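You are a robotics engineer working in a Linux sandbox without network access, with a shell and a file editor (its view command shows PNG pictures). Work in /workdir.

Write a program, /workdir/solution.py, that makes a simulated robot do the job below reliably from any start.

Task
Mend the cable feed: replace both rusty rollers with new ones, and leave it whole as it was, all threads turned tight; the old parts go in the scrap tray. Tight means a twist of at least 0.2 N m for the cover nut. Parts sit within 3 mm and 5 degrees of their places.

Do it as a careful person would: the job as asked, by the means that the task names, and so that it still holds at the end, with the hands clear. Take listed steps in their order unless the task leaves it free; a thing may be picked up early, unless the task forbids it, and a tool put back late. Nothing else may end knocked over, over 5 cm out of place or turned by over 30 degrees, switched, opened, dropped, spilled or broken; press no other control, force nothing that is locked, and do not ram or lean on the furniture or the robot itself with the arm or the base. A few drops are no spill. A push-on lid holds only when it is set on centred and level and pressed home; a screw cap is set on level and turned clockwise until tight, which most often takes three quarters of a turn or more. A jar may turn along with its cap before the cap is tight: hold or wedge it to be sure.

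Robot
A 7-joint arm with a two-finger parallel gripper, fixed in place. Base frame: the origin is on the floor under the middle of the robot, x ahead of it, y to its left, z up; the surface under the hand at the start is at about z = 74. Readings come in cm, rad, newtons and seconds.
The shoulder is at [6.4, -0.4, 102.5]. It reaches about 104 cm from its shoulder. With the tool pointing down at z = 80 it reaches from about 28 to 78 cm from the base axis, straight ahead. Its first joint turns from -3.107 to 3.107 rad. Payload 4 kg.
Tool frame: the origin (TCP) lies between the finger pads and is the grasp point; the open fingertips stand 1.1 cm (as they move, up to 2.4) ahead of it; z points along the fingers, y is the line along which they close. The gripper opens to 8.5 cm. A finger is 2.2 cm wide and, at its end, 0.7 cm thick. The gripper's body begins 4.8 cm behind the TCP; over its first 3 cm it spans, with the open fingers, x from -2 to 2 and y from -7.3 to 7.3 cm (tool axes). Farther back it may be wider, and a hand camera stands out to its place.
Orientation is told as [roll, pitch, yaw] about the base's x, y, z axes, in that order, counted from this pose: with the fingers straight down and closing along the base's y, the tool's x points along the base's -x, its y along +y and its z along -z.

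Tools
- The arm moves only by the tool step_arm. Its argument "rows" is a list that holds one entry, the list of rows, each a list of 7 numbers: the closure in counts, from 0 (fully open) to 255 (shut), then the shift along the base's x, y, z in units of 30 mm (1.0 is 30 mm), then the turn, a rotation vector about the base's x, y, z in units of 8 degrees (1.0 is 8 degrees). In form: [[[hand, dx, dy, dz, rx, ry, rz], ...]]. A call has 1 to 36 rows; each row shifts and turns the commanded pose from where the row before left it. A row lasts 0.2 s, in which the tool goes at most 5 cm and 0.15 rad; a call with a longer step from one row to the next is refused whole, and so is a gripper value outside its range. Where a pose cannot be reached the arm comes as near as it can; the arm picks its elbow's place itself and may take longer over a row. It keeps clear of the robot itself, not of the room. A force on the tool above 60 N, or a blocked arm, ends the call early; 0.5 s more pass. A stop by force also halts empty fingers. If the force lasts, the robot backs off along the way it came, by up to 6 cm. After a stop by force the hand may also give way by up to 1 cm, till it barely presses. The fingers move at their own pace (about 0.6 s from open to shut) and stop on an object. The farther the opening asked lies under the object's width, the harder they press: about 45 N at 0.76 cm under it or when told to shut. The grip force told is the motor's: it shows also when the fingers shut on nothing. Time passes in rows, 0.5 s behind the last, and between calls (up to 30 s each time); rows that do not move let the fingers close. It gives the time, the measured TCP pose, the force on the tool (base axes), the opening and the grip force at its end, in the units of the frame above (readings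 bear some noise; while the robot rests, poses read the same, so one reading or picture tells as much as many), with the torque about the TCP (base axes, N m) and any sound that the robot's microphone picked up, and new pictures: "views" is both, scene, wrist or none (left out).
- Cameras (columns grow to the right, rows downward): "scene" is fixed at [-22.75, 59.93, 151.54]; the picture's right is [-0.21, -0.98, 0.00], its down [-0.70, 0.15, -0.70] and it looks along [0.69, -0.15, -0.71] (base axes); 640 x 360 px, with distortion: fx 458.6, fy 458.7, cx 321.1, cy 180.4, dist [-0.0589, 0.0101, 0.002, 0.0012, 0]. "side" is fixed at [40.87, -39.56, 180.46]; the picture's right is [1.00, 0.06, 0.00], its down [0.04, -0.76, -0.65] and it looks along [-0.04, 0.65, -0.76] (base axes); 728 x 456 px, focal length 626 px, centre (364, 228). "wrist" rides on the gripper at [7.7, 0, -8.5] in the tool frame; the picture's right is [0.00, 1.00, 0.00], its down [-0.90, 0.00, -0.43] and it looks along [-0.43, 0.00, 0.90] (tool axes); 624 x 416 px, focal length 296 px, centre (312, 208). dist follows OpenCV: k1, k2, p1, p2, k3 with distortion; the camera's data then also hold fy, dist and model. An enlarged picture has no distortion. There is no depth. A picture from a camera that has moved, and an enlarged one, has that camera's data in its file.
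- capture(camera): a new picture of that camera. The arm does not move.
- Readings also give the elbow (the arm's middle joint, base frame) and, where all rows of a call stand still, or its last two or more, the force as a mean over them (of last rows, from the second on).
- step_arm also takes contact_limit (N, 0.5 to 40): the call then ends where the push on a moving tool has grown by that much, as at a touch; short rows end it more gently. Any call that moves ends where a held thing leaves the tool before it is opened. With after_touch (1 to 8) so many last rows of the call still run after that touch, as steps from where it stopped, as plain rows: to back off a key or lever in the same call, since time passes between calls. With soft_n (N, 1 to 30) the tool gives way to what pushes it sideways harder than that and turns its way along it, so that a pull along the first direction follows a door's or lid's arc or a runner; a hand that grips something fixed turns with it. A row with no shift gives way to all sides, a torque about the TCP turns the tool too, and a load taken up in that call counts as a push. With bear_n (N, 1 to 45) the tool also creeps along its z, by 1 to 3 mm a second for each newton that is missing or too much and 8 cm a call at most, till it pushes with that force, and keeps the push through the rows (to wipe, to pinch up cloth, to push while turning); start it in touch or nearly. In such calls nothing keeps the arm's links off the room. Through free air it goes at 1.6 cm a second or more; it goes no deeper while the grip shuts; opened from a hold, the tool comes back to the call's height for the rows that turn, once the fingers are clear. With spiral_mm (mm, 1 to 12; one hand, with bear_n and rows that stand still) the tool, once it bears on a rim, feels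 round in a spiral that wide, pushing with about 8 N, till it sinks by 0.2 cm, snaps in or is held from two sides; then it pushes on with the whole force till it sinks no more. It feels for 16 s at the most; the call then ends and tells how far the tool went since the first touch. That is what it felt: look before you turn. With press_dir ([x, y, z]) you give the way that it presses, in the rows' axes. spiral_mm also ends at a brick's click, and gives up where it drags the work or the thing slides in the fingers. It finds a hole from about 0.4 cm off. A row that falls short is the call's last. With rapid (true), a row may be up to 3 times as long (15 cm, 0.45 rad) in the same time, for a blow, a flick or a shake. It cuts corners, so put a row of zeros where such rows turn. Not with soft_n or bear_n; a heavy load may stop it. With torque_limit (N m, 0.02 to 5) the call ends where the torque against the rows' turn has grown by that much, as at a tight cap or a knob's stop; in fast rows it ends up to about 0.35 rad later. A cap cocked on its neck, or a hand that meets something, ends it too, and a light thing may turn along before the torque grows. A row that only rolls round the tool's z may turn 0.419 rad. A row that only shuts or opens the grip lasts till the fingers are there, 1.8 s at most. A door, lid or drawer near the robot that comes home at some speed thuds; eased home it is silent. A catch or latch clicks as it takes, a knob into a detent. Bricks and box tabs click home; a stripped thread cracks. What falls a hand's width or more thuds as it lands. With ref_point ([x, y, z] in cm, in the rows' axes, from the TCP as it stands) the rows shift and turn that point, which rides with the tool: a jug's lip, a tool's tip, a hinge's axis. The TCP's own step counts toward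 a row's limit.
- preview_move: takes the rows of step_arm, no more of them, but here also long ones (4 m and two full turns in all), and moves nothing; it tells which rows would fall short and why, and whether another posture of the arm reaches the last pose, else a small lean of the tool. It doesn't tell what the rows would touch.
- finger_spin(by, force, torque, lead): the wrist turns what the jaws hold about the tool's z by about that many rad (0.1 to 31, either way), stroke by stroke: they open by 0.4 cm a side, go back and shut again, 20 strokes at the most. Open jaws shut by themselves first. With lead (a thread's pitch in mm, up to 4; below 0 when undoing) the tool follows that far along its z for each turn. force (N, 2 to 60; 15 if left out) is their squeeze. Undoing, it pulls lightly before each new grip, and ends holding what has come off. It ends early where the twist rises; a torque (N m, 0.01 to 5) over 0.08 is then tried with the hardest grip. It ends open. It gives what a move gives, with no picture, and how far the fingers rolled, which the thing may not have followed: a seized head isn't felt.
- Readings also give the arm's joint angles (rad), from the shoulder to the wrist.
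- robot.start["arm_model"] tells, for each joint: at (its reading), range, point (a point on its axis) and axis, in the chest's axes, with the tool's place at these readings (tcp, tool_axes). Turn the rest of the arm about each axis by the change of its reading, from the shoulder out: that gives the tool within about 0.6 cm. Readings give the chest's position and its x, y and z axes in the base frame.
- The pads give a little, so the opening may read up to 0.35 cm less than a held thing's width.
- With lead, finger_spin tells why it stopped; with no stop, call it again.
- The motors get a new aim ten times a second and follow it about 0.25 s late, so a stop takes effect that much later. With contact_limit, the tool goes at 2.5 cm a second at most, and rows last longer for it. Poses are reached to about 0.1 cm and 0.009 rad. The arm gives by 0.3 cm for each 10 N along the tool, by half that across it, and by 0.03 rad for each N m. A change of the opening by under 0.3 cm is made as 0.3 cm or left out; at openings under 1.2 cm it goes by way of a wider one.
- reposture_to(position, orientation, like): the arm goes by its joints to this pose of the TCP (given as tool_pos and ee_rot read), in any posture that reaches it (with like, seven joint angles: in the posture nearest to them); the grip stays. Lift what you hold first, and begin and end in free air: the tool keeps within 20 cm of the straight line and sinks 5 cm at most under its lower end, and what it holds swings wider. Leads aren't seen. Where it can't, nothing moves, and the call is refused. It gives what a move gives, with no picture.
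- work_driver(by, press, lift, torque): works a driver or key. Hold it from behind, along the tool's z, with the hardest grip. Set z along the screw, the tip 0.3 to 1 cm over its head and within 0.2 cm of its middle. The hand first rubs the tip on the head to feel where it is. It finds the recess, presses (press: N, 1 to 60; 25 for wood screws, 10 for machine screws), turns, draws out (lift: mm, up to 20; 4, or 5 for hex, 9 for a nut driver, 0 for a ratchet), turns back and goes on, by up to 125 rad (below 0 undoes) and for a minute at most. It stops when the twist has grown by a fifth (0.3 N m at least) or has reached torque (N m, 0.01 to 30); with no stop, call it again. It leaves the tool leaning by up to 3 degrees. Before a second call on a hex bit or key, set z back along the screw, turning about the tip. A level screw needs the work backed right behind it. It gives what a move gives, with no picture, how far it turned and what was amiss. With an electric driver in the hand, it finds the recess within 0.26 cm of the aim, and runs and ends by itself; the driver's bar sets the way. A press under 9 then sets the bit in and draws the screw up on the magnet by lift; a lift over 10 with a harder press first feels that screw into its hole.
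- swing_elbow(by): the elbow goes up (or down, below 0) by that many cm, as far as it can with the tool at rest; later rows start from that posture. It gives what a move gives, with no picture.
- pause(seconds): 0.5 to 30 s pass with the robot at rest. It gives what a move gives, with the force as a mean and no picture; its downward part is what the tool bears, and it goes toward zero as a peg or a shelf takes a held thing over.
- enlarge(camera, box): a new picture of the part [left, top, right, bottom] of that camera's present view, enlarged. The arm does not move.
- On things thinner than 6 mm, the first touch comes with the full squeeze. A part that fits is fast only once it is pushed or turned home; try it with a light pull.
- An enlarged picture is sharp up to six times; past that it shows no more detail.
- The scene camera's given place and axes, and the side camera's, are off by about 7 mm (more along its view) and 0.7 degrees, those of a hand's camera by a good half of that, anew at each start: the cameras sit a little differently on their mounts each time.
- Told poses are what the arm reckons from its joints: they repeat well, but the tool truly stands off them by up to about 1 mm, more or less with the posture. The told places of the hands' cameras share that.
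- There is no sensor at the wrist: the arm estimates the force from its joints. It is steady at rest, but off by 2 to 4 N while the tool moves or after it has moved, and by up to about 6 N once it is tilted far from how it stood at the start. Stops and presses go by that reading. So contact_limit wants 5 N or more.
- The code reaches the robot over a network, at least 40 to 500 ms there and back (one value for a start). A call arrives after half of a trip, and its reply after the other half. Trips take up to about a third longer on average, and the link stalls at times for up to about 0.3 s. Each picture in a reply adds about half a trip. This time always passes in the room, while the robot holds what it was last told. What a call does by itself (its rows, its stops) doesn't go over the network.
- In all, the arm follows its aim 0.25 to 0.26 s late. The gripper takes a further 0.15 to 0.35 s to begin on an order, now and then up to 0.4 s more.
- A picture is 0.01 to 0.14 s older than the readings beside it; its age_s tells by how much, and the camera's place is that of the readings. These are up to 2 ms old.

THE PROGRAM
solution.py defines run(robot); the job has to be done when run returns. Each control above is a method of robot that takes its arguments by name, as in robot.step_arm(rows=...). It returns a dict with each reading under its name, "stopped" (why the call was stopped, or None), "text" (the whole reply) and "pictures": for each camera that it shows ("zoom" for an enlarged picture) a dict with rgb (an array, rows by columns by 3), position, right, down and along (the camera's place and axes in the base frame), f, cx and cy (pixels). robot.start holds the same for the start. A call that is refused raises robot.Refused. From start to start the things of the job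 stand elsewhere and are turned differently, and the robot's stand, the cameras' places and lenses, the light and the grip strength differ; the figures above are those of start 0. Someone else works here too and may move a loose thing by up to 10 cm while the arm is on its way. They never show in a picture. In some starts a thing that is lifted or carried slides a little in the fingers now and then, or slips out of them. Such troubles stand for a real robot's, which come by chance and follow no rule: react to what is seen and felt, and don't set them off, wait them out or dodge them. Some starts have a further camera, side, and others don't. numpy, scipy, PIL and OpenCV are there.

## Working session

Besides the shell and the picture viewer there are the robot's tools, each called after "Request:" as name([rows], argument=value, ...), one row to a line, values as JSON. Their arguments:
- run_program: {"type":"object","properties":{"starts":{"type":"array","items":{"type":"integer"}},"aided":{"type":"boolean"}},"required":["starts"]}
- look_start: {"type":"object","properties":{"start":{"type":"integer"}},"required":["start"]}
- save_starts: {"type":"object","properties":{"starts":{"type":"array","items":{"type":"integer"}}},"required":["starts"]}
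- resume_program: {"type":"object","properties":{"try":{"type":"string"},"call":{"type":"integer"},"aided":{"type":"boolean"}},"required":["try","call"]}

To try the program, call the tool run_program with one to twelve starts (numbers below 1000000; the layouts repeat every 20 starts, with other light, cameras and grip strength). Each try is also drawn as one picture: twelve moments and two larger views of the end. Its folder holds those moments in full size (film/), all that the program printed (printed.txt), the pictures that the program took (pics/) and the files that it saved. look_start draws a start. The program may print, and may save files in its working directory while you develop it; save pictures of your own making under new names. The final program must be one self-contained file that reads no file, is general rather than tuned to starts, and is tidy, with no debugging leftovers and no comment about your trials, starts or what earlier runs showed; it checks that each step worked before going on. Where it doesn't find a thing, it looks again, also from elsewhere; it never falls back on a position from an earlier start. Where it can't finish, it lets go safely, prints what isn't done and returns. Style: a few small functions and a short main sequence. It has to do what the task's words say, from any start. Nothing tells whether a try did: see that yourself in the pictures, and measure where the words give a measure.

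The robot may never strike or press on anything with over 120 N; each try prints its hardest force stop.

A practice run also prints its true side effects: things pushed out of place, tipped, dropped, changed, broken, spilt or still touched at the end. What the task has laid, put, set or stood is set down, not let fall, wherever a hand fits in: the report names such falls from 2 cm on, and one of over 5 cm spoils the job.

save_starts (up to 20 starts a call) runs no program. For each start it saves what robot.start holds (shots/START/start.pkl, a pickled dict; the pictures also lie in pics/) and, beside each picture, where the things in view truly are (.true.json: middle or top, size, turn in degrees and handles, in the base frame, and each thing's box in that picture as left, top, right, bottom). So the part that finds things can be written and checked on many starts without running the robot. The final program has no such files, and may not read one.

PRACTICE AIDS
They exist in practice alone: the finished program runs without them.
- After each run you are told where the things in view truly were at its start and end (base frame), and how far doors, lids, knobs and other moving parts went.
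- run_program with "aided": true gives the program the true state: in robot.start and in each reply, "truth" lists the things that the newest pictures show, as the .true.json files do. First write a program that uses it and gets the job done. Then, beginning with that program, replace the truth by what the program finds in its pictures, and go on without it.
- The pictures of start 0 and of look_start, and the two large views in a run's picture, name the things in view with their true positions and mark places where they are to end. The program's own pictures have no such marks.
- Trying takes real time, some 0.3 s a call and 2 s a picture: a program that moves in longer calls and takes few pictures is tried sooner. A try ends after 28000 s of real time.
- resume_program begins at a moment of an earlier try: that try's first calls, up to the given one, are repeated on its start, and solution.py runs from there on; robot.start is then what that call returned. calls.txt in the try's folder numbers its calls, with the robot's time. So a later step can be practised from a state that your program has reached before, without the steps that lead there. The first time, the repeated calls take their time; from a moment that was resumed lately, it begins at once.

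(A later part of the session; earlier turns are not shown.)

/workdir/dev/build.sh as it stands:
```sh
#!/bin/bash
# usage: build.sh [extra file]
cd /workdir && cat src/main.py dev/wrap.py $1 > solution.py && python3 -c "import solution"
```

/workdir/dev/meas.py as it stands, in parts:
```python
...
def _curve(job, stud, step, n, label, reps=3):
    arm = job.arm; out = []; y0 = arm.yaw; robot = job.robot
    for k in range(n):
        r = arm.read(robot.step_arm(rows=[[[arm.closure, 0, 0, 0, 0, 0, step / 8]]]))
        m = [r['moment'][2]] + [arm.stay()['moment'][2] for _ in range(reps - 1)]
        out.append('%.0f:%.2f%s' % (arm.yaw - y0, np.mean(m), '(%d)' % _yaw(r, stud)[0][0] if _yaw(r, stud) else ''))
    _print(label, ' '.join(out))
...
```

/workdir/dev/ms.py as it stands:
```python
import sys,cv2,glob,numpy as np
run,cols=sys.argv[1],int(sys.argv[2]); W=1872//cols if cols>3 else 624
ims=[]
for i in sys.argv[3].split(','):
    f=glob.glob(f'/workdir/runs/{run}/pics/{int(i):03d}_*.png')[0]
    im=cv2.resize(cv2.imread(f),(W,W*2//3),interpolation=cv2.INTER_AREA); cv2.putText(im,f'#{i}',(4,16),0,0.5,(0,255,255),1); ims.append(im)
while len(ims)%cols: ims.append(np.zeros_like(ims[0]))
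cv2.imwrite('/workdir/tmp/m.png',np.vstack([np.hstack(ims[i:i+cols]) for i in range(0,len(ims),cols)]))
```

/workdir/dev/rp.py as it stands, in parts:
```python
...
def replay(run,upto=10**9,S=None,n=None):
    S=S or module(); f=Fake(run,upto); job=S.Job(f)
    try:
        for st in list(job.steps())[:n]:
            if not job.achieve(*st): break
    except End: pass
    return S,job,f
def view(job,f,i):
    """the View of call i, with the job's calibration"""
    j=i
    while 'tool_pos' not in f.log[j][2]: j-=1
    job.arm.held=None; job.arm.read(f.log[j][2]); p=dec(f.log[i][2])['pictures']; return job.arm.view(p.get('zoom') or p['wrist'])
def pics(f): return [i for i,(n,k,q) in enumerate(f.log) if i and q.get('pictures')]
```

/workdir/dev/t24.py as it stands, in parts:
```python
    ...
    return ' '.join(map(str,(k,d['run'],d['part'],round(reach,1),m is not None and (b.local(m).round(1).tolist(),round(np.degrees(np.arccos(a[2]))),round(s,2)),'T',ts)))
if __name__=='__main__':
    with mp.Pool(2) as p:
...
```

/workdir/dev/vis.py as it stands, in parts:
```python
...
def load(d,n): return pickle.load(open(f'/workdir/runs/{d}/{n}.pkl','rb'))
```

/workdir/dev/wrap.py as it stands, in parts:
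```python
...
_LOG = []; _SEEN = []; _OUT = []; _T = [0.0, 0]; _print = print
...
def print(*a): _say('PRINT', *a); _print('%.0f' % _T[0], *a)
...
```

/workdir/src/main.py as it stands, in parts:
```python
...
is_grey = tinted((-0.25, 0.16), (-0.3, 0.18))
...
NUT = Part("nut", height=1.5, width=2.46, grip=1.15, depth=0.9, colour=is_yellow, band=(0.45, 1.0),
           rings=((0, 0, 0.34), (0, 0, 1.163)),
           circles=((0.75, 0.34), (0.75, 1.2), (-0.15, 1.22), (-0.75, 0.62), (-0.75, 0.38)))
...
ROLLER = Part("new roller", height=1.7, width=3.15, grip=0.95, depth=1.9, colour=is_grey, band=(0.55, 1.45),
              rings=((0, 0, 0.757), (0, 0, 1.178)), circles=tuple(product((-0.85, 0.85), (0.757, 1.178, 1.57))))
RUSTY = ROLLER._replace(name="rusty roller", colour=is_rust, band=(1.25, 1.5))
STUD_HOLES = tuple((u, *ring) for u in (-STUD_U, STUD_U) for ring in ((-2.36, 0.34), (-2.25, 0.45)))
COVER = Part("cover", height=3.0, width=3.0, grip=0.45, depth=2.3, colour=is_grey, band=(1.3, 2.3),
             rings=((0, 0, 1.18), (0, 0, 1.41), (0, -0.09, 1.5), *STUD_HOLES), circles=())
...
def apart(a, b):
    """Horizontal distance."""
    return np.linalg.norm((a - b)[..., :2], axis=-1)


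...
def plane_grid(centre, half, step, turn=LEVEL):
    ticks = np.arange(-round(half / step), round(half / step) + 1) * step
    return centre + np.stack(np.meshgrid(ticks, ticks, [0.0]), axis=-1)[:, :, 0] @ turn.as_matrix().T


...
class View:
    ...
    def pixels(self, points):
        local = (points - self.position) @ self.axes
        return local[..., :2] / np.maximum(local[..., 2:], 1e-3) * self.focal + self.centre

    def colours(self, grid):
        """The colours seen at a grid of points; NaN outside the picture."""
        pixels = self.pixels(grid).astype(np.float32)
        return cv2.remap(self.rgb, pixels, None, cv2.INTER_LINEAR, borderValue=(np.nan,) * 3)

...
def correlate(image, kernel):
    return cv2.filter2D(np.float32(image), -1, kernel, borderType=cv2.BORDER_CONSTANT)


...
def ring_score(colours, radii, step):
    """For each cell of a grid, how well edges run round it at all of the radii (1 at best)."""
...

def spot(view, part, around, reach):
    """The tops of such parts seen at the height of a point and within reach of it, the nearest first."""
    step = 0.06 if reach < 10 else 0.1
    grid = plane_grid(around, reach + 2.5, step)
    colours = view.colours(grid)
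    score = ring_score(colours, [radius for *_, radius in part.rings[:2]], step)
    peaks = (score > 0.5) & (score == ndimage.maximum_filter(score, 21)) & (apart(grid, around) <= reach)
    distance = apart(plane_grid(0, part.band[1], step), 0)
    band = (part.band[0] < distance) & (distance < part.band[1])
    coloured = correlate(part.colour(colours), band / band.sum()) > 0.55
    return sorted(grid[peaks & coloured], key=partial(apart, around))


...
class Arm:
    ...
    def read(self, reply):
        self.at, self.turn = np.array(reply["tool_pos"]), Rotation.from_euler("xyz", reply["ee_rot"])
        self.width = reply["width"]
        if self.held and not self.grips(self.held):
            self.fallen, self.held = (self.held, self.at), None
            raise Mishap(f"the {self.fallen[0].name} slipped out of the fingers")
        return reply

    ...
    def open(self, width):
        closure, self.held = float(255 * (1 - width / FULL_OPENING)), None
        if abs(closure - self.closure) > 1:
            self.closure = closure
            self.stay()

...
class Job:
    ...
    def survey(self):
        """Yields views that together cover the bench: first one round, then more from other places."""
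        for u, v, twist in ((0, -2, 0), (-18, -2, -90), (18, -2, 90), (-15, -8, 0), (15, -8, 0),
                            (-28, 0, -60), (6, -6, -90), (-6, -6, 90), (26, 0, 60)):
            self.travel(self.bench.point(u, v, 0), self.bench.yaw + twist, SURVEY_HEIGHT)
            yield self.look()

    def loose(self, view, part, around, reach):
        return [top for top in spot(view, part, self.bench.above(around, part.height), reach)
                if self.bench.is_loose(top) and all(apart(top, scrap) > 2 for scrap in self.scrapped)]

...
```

View /workdir/tmp/m.png

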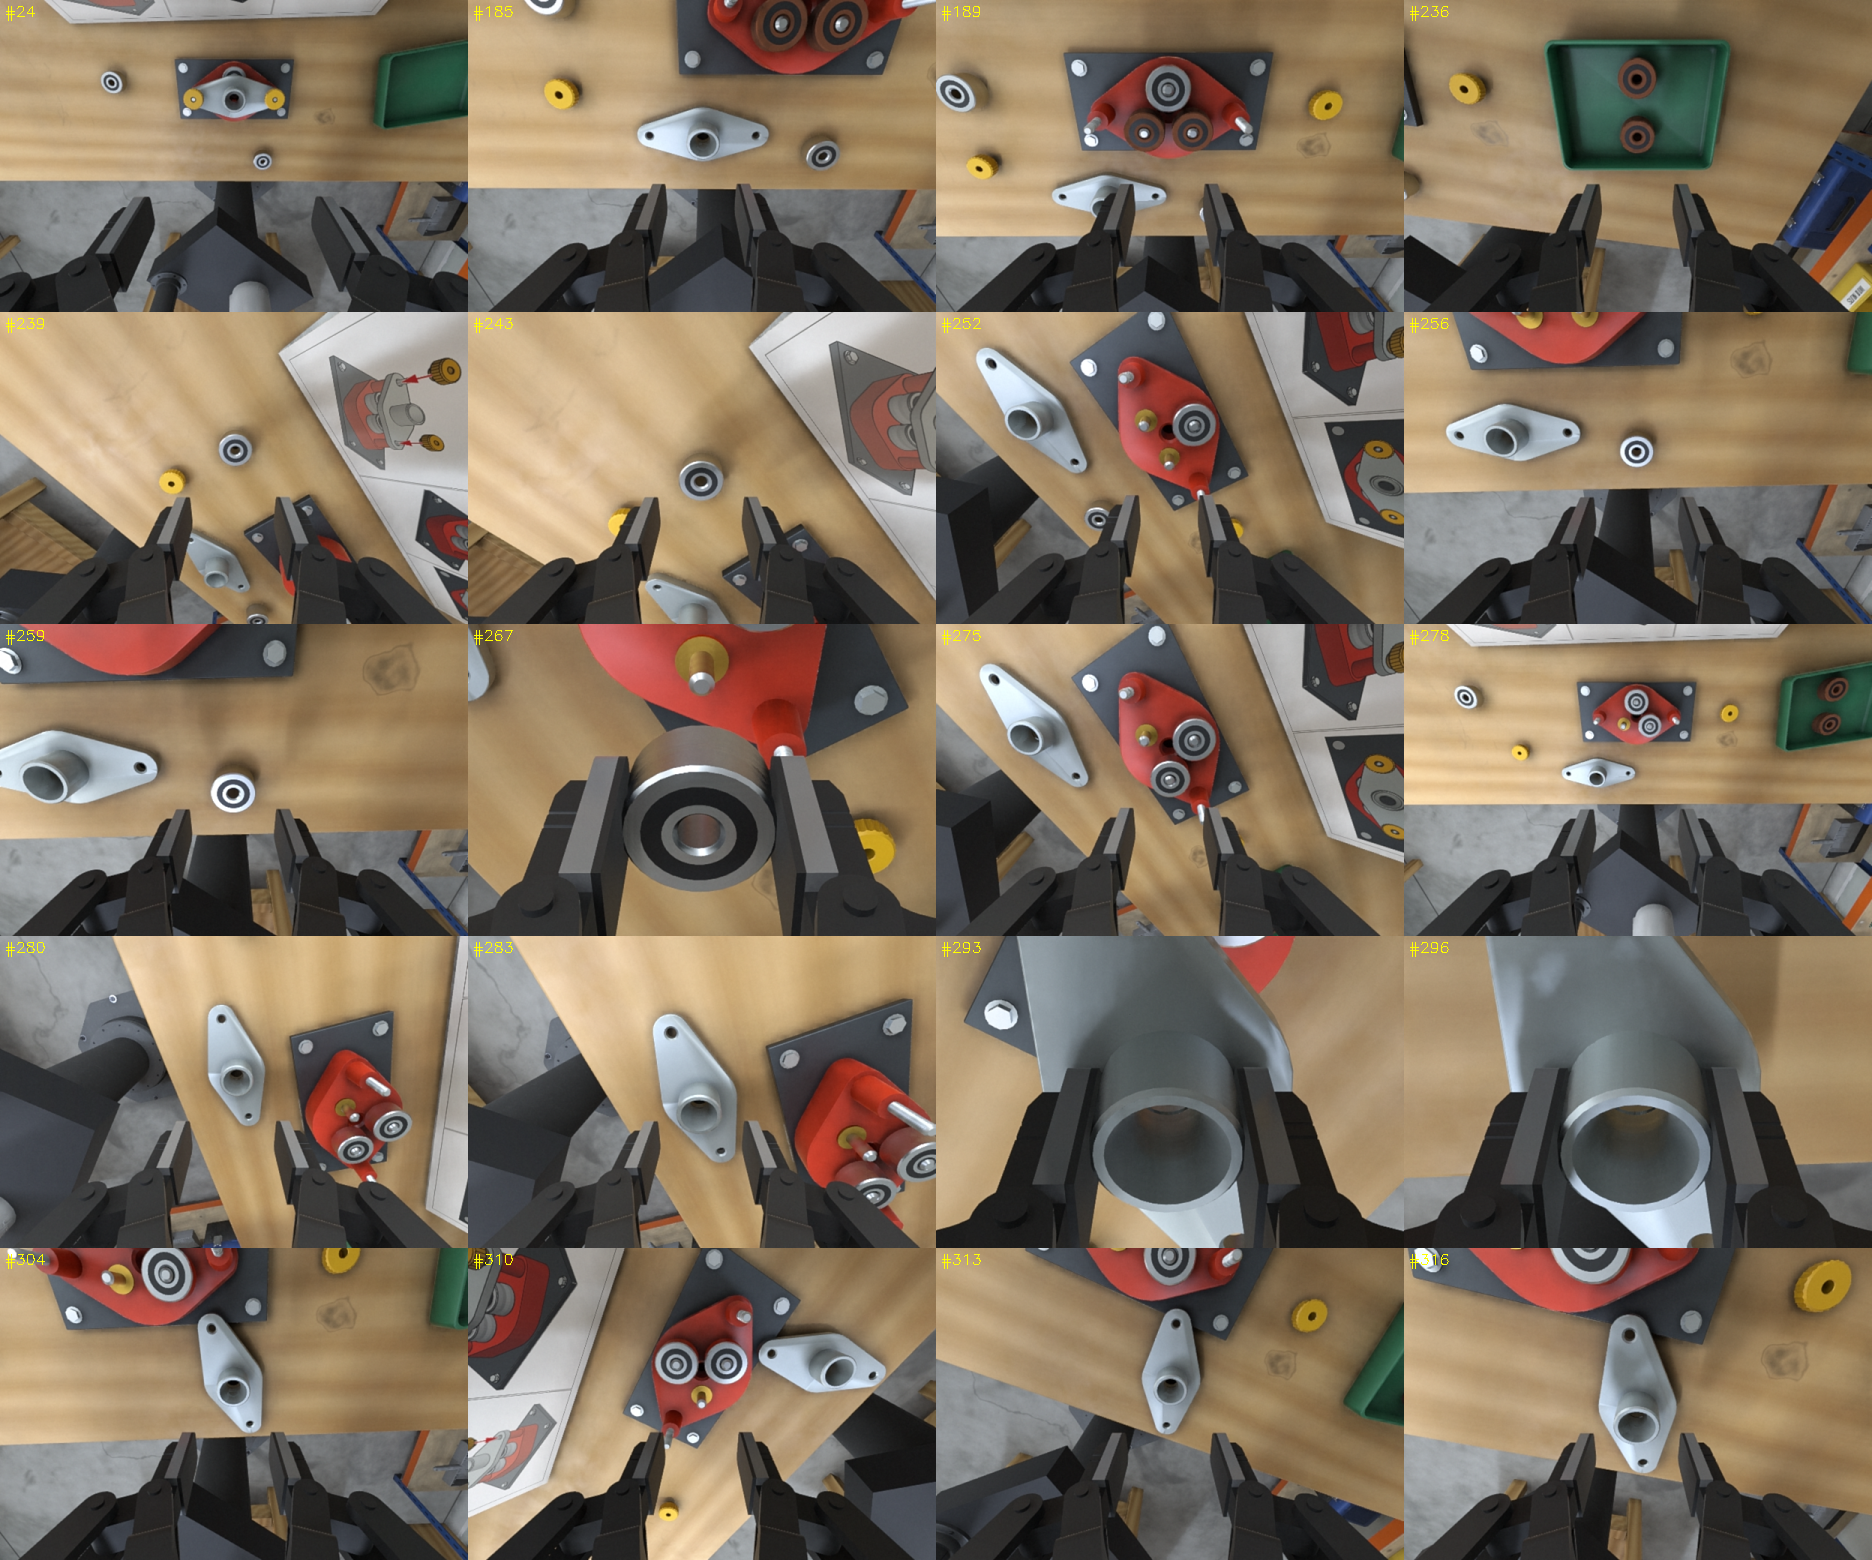

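```bash
cd /workdir && cat dev/rp.py; nproc; ls runs/*/log.pkl | wc -l; python3 - <<'E'
import pickle
log=pickle.load(open('/workdir/runs/023_start52/log.pkl','rb'))
for n,k,r in log[200:260]:
    if r.get('pictures'):
        print(r['truth']); break
E
```

```text
"""Offline replay of a logged run through the present src/main.py (+wrap)."""
import pickle,sys,cv2,numpy as np,importlib.util,types
class Refused(Exception): pass
class End(BaseException): pass
def dec(q):
    q=dict(q); q['pictures']={k:{**p,'rgb':cv2.imdecode(p['rgb'],1)[:,:,::-1].copy()} for k,p in q.get('pictures',{}).items()}; return q
def module():
    S=types.ModuleType('S'); exec(compile(open('/workdir/src/main.py').read(),'main','exec'),S.__dict__); return S
class Fake:
    Refused=Refused
    def __init__(s,run,upto=10**9):
        s.log=pickle.load(open(f'/workdir/runs/{run}/log.pkl','rb')); s.i=0; s.start=dec(s.log[0][2]); s.upto=upto
    def __getattr__(s,name):
        def call(**kw):
            s.i+=1
            if s.i>=len(s.log) or s.i>s.upto: raise End()
            n,k,q=s.log[s.i]
            if n!=name or k.get('views')!=kw.get('views'): print('diverged at',s.i,n,name); raise End()
            if 'refused' in q: raise Refused(q['refused'])
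            return dec(q)
        return call
def replay(run,upto=10**9,S=None,n=None):
    S=S or module(); f=Fake(run,upto); job=S.Job(f)
    try:
        for st in list(job.steps())[:n]:
            if not job.achieve(*st): break
    except End: pass
    return S,job,f
def view(job,f,i):
    """the View of call i, with the job's calibration"""
    j=i
    while 'tool_pos' not in f.log[j][2]: j-=1
    job.arm.held=None; job.arm.read(f.log[j][2]); p=dec(f.log[i][2])['pictures']; return job.arm.view(p.get('zoom') or p['wrist'])
def pics(f): return [i for i,(n,k,q) in enumerate(f.log) if i and q.get('pictures')]
2
88
[{'name': 'feed roller', 'centre': [50.7, 43.6, 78.2], 'size': [3.2, 3.2, 1.7], 'yaw': -45.0, 'tilt': 0, 'foot_top_z': [77.4, 79.1]}, {'name': 'feed roller', 'centre': [37.5, 46.1, 74.8], 'size': [3.2, 3.2, 1.7], 'yaw': -106.0, 'tilt': 0, 'foot_top_z': [74.0, 75.7]}, {'name': 'feed roller', 'centre': [47.1, 42.6, 85.2], 'size': [3.2, 3.2, 1.7], 'yaw': -9.0, 'tilt': 0, 'foot_top_z': [84.3, 86.1]}, {'name': 'feed cover', 'centre': [42.3, 34.9, 75.5], 'size': [12.8, 5.6, 3.0], 'yaw': -45.0, 'tilt': 0, 'foot_top_z': [74.0, 77.0]}, {'name': 'cover nut', 'centre': [30.7, 50.9, 74.7], 'size': [2.5, 2.5, 1.5], 'yaw': -90.0, 'tilt': 0, 'foot_top_z': [74.0, 75.5]}, {'name': 'cover nut', 'centre': [31.2, 43.3, 74.7], 'size': [2.5, 2.5, 1.5], 'yaw': -88.0, 'tilt': 0, 'foot_top_z': [74.0, 75.5]}, {'name': 'rusty roller', 'centre': [62.2, 24.0, 75.2], 'size': [3.2, 3.2, 1.7], 'yaw': -86.0, 'tilt': 0, 'foot_top_z': [74.4, 76.1]}, {'name': 'rusty roller', 'centre': [59.1, 28.0, 75.2], 'size': [3.2, 3.2, 1.7], 'yaw': 156.0, 'tilt': 0, 'foot_top_z': [74.4, 76.1]}, {'name': 'scrap', 'top': [60.6, 26.0, 74.4], 'size': [13.4, 10.4], 'yaw': 36.0}, {'name': 'leaflet', 'centre': [64.5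, 54.6, 87.3], 'size': [42.0, 19.3, 26.5], 'yaw': -45.0, 'tilt': 0, 'foot_top_z': [74.0, 100.5]}, {'name': 'scrap tray', 'centre': [60.6, 26.0, 75.4], 'size': [14.0, 11.0, 2.8], 'yaw': 36.0, 'tilt': 0, 'foot_top_z': [74.0, 76.8]}]
```

```bash
cd /workdir/dev && cat > t30.py <<'E'
import glob,os,sys
from multiprocessing import Pool
from rp import *
cv2.setNumThreads(1)
from scipy import ndimage
NAMES={'feed roller':'ROLLER','feed cover':'COVER','rusty roller':'RUSTY','cover nut':'NUT'}
def work(run):
    S,job,f=replay(run,n=1); out=[]
    if job.bench is None: return out
    b=job.bench
    for i in pics(f):
        n,k,q=f.log[i]
        if n!='step_arm' or i<=f.i: continue
        v=view(job,f,i)
        for t in q.get('truth') or []:
            if t['name'] not in NAMES or t['foot_top_z'][0]>74.5 or t['tilt']>10: continue
            c=np.array(t['centre']); top=np.array([c[0],c[1],t['foot_top_z'][1]])
            px=v.pixels(top)
            if not(10<px[0]<614 and 10<px[1]<300): continue
            for pn in ('ROLLER','COVER'):
                part=getattr(S,pn); step=0.1
                z=b.origin[2]+part.height; ray=top-v.position; around=v.position+ray*(z-v.position[2])/ray[2]
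                grid=S.plane_grid(around,7,step); col=v.colours(grid)
                sc=S.ring_score(col,[r for *_,r in part.rings[:2]],step)*(S.apart(grid,around)<2)
                p=grid.reshape(-1,3)[sc.argmax()]; d=S.apart(grid,p)
                L=np.log(col.mean(2)+4)
                band=lambda a,c:(a<d)&(d<c)
                out.append(dict(run=run,i=i,true=NAMES[t['name']],part=pn,score=sc.max(),colour=part.colour(col)[band(*part.band)].mean(),
                    outer=np.nanmedian(L[band(1.25,1.5)])-np.nanmedian(L[band(.85,1.1)]),inner=np.nanmedian(L[band(.5,.7)])-np.nanmedian(L[band(.85,1.1)]),
                    around=S.is_grey(col)[band(1.9,2.6)].mean(),dist=np.linalg.norm(ray),obl=np.degrees(np.arctan2(S.apart(ray,0),-ray[2])),off=S.apart(p,around),px=px,p=p))
    return out
if __name__=='__main__':
    runs=[os.path.basename(os.path.dirname(p)) for b in ('019','020','023') for p in sorted(glob.glob(f'../runs/{b}_*/log.pkl'))]
    with Pool(2) as p: R=sum(p.map(work,runs),[])
    pickle.dump(R,open('../tmp/conf.pkl','wb')); print(len(R))
E
time OMP_NUM_THREADS=1 python3 t30.py 2>&1 | grep -v -i warn | tail -5
python3 - <<'E'
import pickle,numpy as np
R=pickle.load(open('/workdir/tmp/conf.pkl','rb'))
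q=lambda x:np.nanpercentile(x,[0,1,5,50,95,99,100]).round(2)
for pn in('ROLLER','COVER'):
    for tr in('ROLLER','COVER','RUSTY','NUT'):
        A=[r for r in R if r['part']==pn and r['true']==tr]
        P=[r for r in A if r['score']>0.5 and r['colour']>0.55]
        print(pn,'<-',tr,len(A),'pass',len(P),'score',q([r['score'] for r in A]))
        B=[r for r in A if r['score']>0.4 and r['colour']>0.55]
        if B:
            for k in('outer','inner','around','dist','obl'): print('     ',len(B),k,q([r[k] for r in B]))
E
```

```text
diverged at 2 reposture_to step_arm
5238
ROLLER <- ROLLER 737 pass 697 score [0.15 0.19 0.46 0.96 0.98 0.98 0.98]
      703 outer [-0.64 -0.4   0.7   1.04  1.27  1.38  1.51]
      703 inner [-1.11 -0.91  0.63  1.04  1.27  1.39  1.53]
      703 around [0.   0.   0.   0.   0.21 0.33 0.56]
      703 dist [13.86 14.81 15.65 24.61 39.43 43.93 47.08]
      703 obl [ 1.49  4.73 11.36 30.81 50.37 54.95 56.25]
ROLLER <- COVER 264 pass 210 score [0.13 0.17 0.2  0.63 0.76 0.77 0.79]
      236 outer [0.02 0.05 0.1  0.23 0.42 0.49 0.57]
      236 inner [-0.93 -0.72 -0.61 -0.45 -0.29 -0.18  0.02]
      236 around [0.46 0.51 0.62 0.77 0.92 0.94 0.98]
      236 dist [14.   14.5  15.13 22.25 28.99 31.09 41.06]
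      236 obl [21.23 21.46 21.91 35.79 50.82 53.17 53.44]
ROLLER <- RUSTY 424 pass 0 score [0.2  0.51 0.6  0.95 0.97 0.97 0.97]
ROLLER <- NUT 1194 pass 0 score [0.13 0.16 0.23 0.52 0.62 0.67 0.73]
COVER <- ROLLER 737 pass 2 score [0.21 0.25 0.46 0.92 0.95 0.96 0.96]
      3 outer [0.68 0.68 0.68 0.76 0.81 0.82 0.82]
      3 inner [-0.03 -0.02  0.04  0.64  0.74  0.75  0.76]
      3 around [0.18 0.18 0.21 0.46 0.5  0.5  0.5 ]
      3 dist [23.78 23.83 24.04 26.31 37.72 38.73 38.99]
      3 obl [27.29 27.41 27.89 33.27 40.93 41.61 41.78]
COVER <- COVER 264 pass 232 score [0.23 0.24 0.29 0.74 0.83 0.85 0.87]
      233 outer [0.25 0.29 0.39 0.73 0.95 1.04 1.15]
      233 inner [-0.5  -0.42 -0.36 -0.18 -0.04  0.02  0.09]
      233 around [0.48 0.49 0.53 0.62 0.78 0.89 0.91]
      233 dist [14.   14.49 15.13 22.21 28.52 31.05 41.06]
      233 obl [21.23 21.45 21.91 35.72 50.79 53.12 53.44]
COVER <- RUSTY 424 pass 0 score [0.28 0.41 0.54 0.87 0.92 0.92 0.94]
COVER <- NUT 1194 pass 1 score [0.14 0.2  0.28 0.68 0.86 0.88 0.91]
      1 outer [-0.26 -0.26 -0.26 -0.26 -0.26 -0.26 -0.26]
      1 inner [0.02 0.02 0.02 0.02 0.02 0.02 0.02]
      1 around [0.52 0.52 0.52 0.52 0.52 0.52 0.52]
      1 dist [23.53 23.53 23.53 23.53 23.53 23.53 23.53]
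      1 obl [30.8 30.8 30.8 30.8 30.8 30.8 30.8]
real	0m44.669s
user	1m22.846s
sys	0m2.172s
```

```bash
cd /workdir && python3 - <<'E'
p='src/main.py'; s=open(p).read()
def rep(a,b):
    global s
    assert s.count(a)==1,(s.count(a),a)
    s=s.replace(a,b)
rep('''def spot(view, part, around, reach):
''','''def band_mean(values, band, step):
    """For each cell of a grid, the mean of the values that lie round it between two radii."""
    distance = apart(plane_grid(0, band[1], step), 0)
    inside = (band[0] < distance) & (distance < band[1])
    return correlate(values, inside / inside.sum())


def spot(view, part, around, reach):
''')
rep('''    distance = apart(plane_grid(0, part.band[1], step), 0)
    band = (part.band[0] < distance) & (distance < part.band[1])
    coloured = correlate(part.colour(colours), band / band.sum()) > 0.55
    return sorted(grid[peaks & coloured], key=partial(apart, around))
''','''    peaks &= band_mean(part.colour(colours), part.band, step) > 0.55
    if part is ROLLER:  # The cover's boss shows such grey rings too, but no bright hub in a dark seal.
        light = np.log(np.nan_to_num(colours).mean(2) + 4)
        peaks &= band_mean(light, ROLLER_HUB, step) - band_mean(light, ROLLER_SEAL, step) > 0.25
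    return sorted(grid[peaks], key=partial(apart, around))
''')
rep('''RUSTY = ROLLER._replace(''','''ROLLER_HUB, ROLLER_SEAL = (0.5, 0.72), (0.85, 1.1)
RUSTY = ROLLER._replace(''')
open(p,'w').write(s)
E
cd dev && cat > t31.py <<'E'
import glob,os,sys
from multiprocessing import Pool
from rp import *
cv2.setNumThreads(1)
NAMES={'feed roller':'ROLLER','feed cover':'COVER'}
def work(run):
    S,job,f=replay(run,n=1); out=[]
    if job.bench is None: return out
    b=job.bench
    for i in pics(f):
        n,k,q=f.log[i]
        if n!='step_arm' or i<=f.i: continue
        v=view(job,f,i)
        for t in q.get('truth') or []:
            if t['name'] not in NAMES or t['tilt']>10 or t['foot_top_z'][0]>78: continue
            c=np.array(t['centre']); top=np.array([c[0],c[1],t['foot_top_z'][1]]); seated=top[2]>78.5
            if seated and t['name']=='feed cover': continue
            px=v.pixels(top)
            if not(10<px[0]<614 and 10<px[1]<300): continue
            part=S.ROLLER; step=0.06 if seated else 0.1
            z=b.origin[2]+(S.ROLLER_HEIGHT if seated else part.height); ray=top-v.position; around=v.position+ray*(z-v.position[2])/ray[2]
            grid=S.plane_grid(around,5,step); col=v.colours(grid)
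            sc=S.ring_score(col,[r for *_,r in part.rings[:2]],step)*(S.apart(grid,around)<(0.6 if seated else 2)); j=np.unravel_index(sc.argmax(),sc.shape)
            light=np.log(np.nan_to_num(col).mean(2)+4)
            out.append(dict(run=run,i=i,true=NAMES[t['name']]+'_seated'*bool(seated),score=sc.max(),colour=S.band_mean(part.colour(col),part.band,step)[j],
               hub=(S.band_mean(light,S.ROLLER_HUB,step)-S.band_mean(light,S.ROLLER_SEAL,step))[j],off=S.apart(grid[j],around),px=px,found=len(S.spot(v,part,around,2 if not seated else .6))))
    return out
if __name__=='__main__':
    runs=[os.path.basename(os.path.dirname(p)) for b in ('019','020','023') for p in sorted(glob.glob(f'../runs/{b}_*/log.pkl'))]
    with Pool(2) as p: R=sum(p.map(work,runs),[])
    q=lambda x:np.nanpercentile(x,[0,1,5,50,95,99,100]).round(2)
    for tr in('ROLLER','ROLLER_seated','COVER'):
        A=[r for r in R if r['true']==tr]; P=[r for r in A if r['score']>0.5 and r['colour']>0.55]
        print(tr,len(A),'old pass',len(P),'new',sum(r['found']>0 for r in A),'hub',q([r['hub'] for r in P]))
        if tr!='COVER':
            for r in sorted(P,key=lambda r:r['hub'])[:10]: print('   ',r['run'],r['i'],'hub %.2f score %.2f off %.2f'%(r['hub'],r['score'],r['off']),r['px'].round())
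E
OMP_NUM_THREADS=1 python3 t31.py 2>&1 | grep -v -i warn
```

```text
diverged at 2 reposture_to step_arm
ROLLER 737 old pass 697 new 690 hub [-0.7  -0.46  0.57  0.98  1.19  1.36  1.51]
    020_start33 127 hub -0.70 score 0.59 off 0.45 [211.  15.]
    020_start29 148 hub -0.61 score 0.66 off 0.41 [20. 87.]
    023_start52 77 hub -0.56 score 0.76 off 0.40 [236. 248.]
    023_start45 144 hub -0.56 score 0.64 off 0.32 [19. 70.]
    023_start46 25 hub -0.55 score 0.76 off 0.36 [603. 204.]
    023_start48 193 hub -0.55 score 0.57 off 0.51 [107.  17.]
    020_start36 82 hub -0.49 score 0.73 off 0.30 [360.  26.]
    020_start30 174 hub -0.46 score 0.58 off 0.42 [263.  16.]
    023_start50 152 hub -0.45 score 0.58 off 0.36 [175.  17.]
    019_start25 74 hub -0.45 score 0.56 off 0.30 [15. 81.]
ROLLER_seated 1507 old pass 588 new 578 hub [-0.84 -0.78  0.83  0.99  1.19  1.51  1.58]
    023_start52 377 hub -0.84 score 0.56 off 0.60 [197. 221.]
    019_start37 348 hub -0.82 score 0.53 off 0.59 [203. 219.]
    020_start26 344 hub -0.81 score 0.55 off 0.54 [195. 217.]
    023_start44 359 hub -0.81 score 0.57 off 0.60 [193. 221.]
    020_start33 357 hub -0.80 score 0.51 off 0.60 [198. 222.]
    023_start51 353 hub -0.79 score 0.55 off 0.60 [202. 223.]
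    020_start30 351 hub -0.77 score 0.50 off 0.60 [197. 220.]
    020_start41 347 hub -0.76 score 0.51 off 0.60 [197. 220.]
    019_start24 342 hub -0.75 score 0.55 off 0.60 [201. 222.]
    023_start44 406 hub -0.69 score 0.53 off 0.08 [220. 262.]
COVER 264 old pass 210 new 0 hub [-1.19 -1.16 -1.09 -0.79 -0.55 -0.45 -0.41]
```

```bash
cd /workdir && ls runs/028_start6070/pics | grep png | sed 's/.png//' | tr '\n' ' '
```

```text
000_scene 000_side 000_wrist 003_wrist 005_wrist 008_wrist 010_wrist 013_wrist 015_wrist 018_wrist 020_wrist 023_wrist 026_wrist 029_wrist 033_wrist 089_zoom 098_wrist 101_wrist 104_wrist 156_zoom 164_wrist 166_wrist 177_zoom 186_wrist 188_wrist 190_wrist 192_wrist 207_wrist 209_wrist 211_wrist 214_wrist 216_wrist 218_wrist 221_wrist 223_wrist 226_wrist 229_wrist 239_wrist 241_wrist 244_wrist 247_wrist 250_wrist 259_wrist 262_zoom 269_wrist 272_wrist 280_wrist 283_zoom 291_wrist 295_wrist 298_wrist 308_zoom 315_wrist 319_wrist 322_wrist 332_zoom 339_wrist 342_wrist 345_wrist 354_zoom 361_wrist 364_wrist 367_wrist 376_zoom 384_wrist 387_wrist 438_wrist 441_wrist 444_wrist 452_zoom 460_wrist 464_wrist 513_wrist 
```

```bash
cd /workdir && sed -i 's/band_mean(light, ROLLER_SEAL, step) > 0.25/band_mean(light, ROLLER_SEAL, step) > 0.15/' src/main.py && python3 dev/ms.py 028_start6070 4 192,207,209,211,214,216,218,221,223,226,229,239,241,244,247,250
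```

```text
(no output)
```

View /workdir/tmp/m.png

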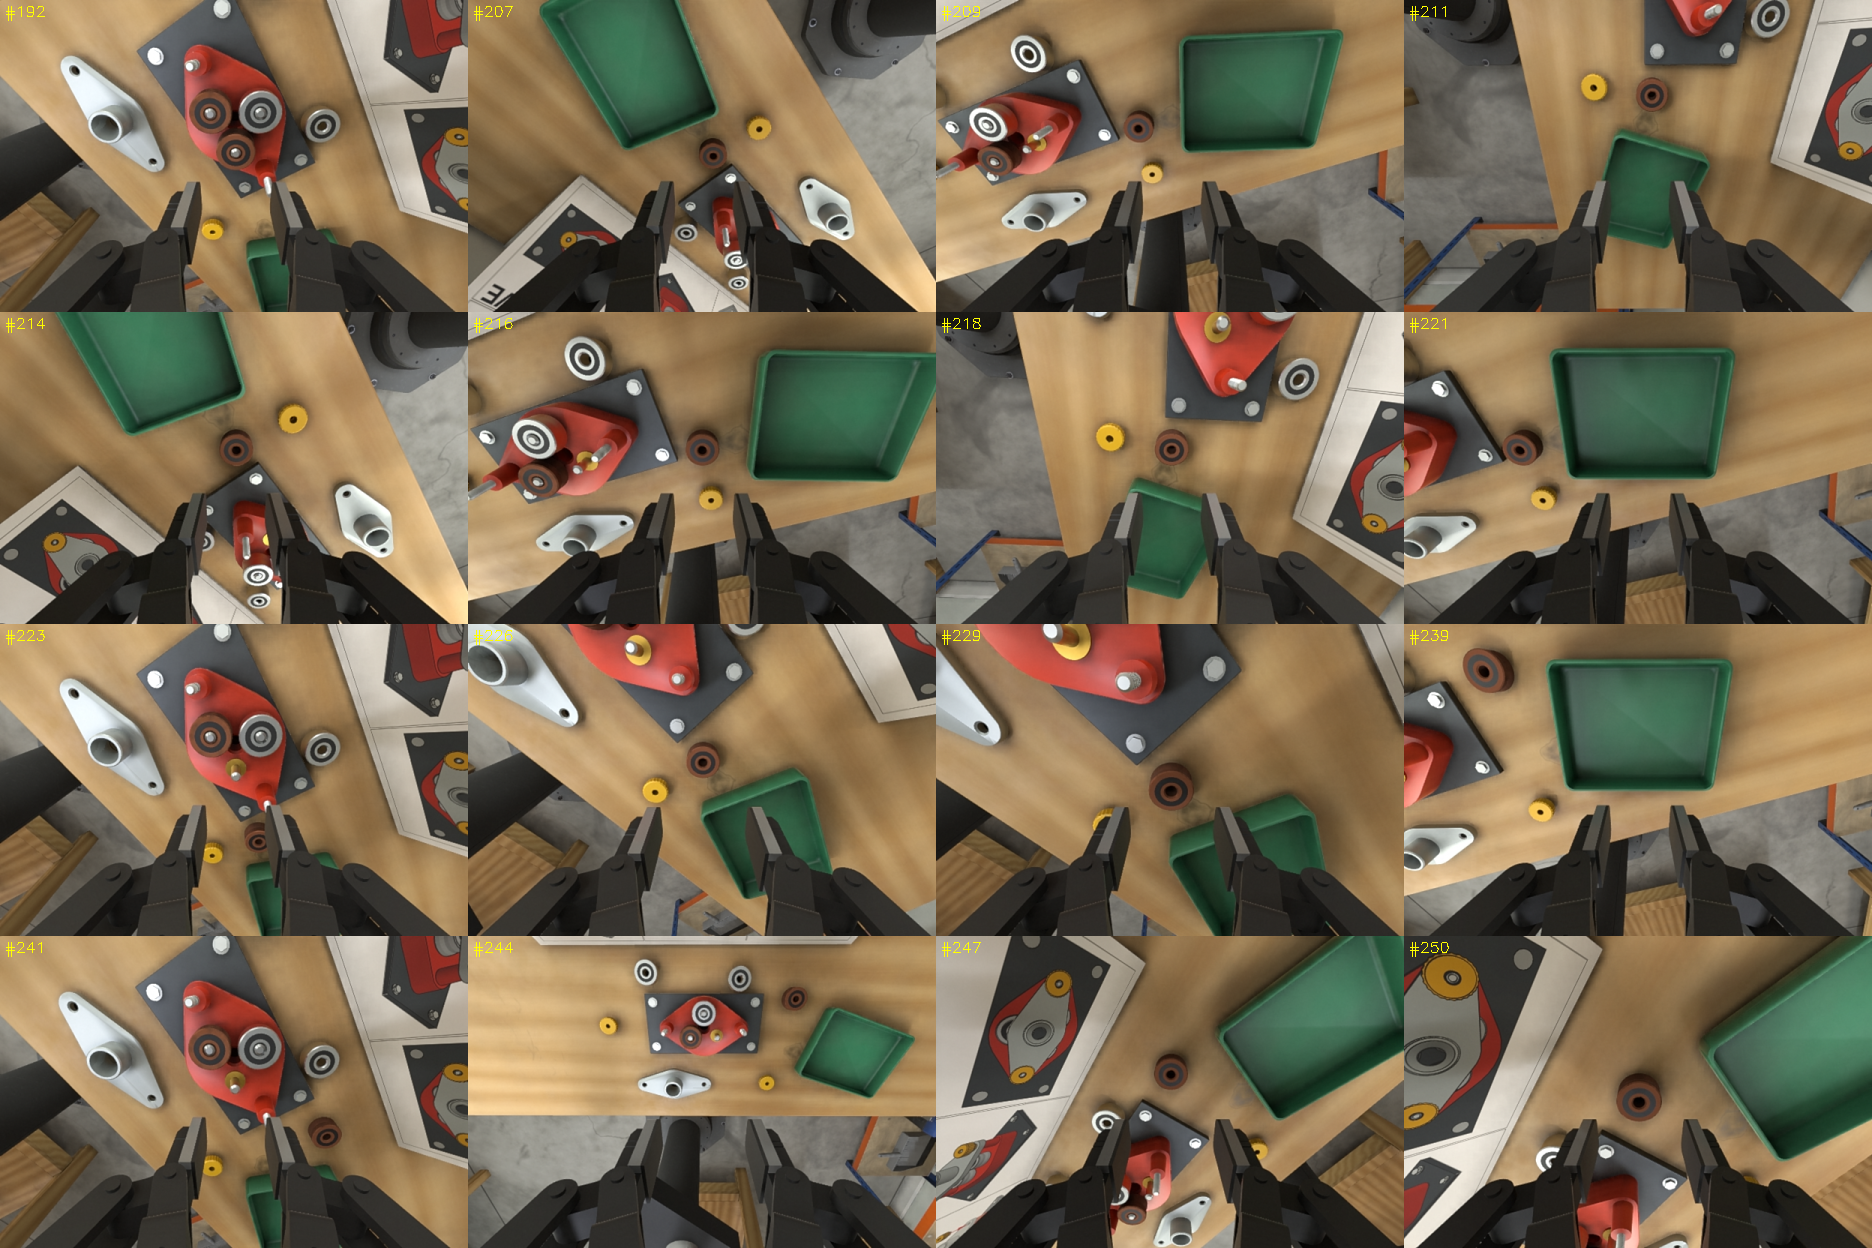

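```bash
cd /workdir && cat > dev/forget.py <<'E'

# ======== every pick has to search the whole bench; false finds are logged
def _likely(self, part):
    self.bench.last_seen[part].clear()
    for view in self.survey():
        truth = [(t['name'], np.array(t['centre'])) for t in _LOG[-1][2].get('truth') or [] if 'centre' in t]
        for p, name in ((ROLLER, 'feed roller'), (NUT, 'cover nut'), (COVER, 'feed cover'), (RUSTY, 'rusty roller')):
            for top in self.loose(view, p, self.bench.origin, 45):
                if not any(n == name and apart(c, top) < 1.5 for n, c in truth): print('FALSE', p.name, top.round(1), len(_LOG) - 1)
        yield from self.loose(view, part, self.bench.origin, 45)
Job.likely_places = _likely
E
bash dev/build.sh dev/forget.py
```

```text
(no output)
```

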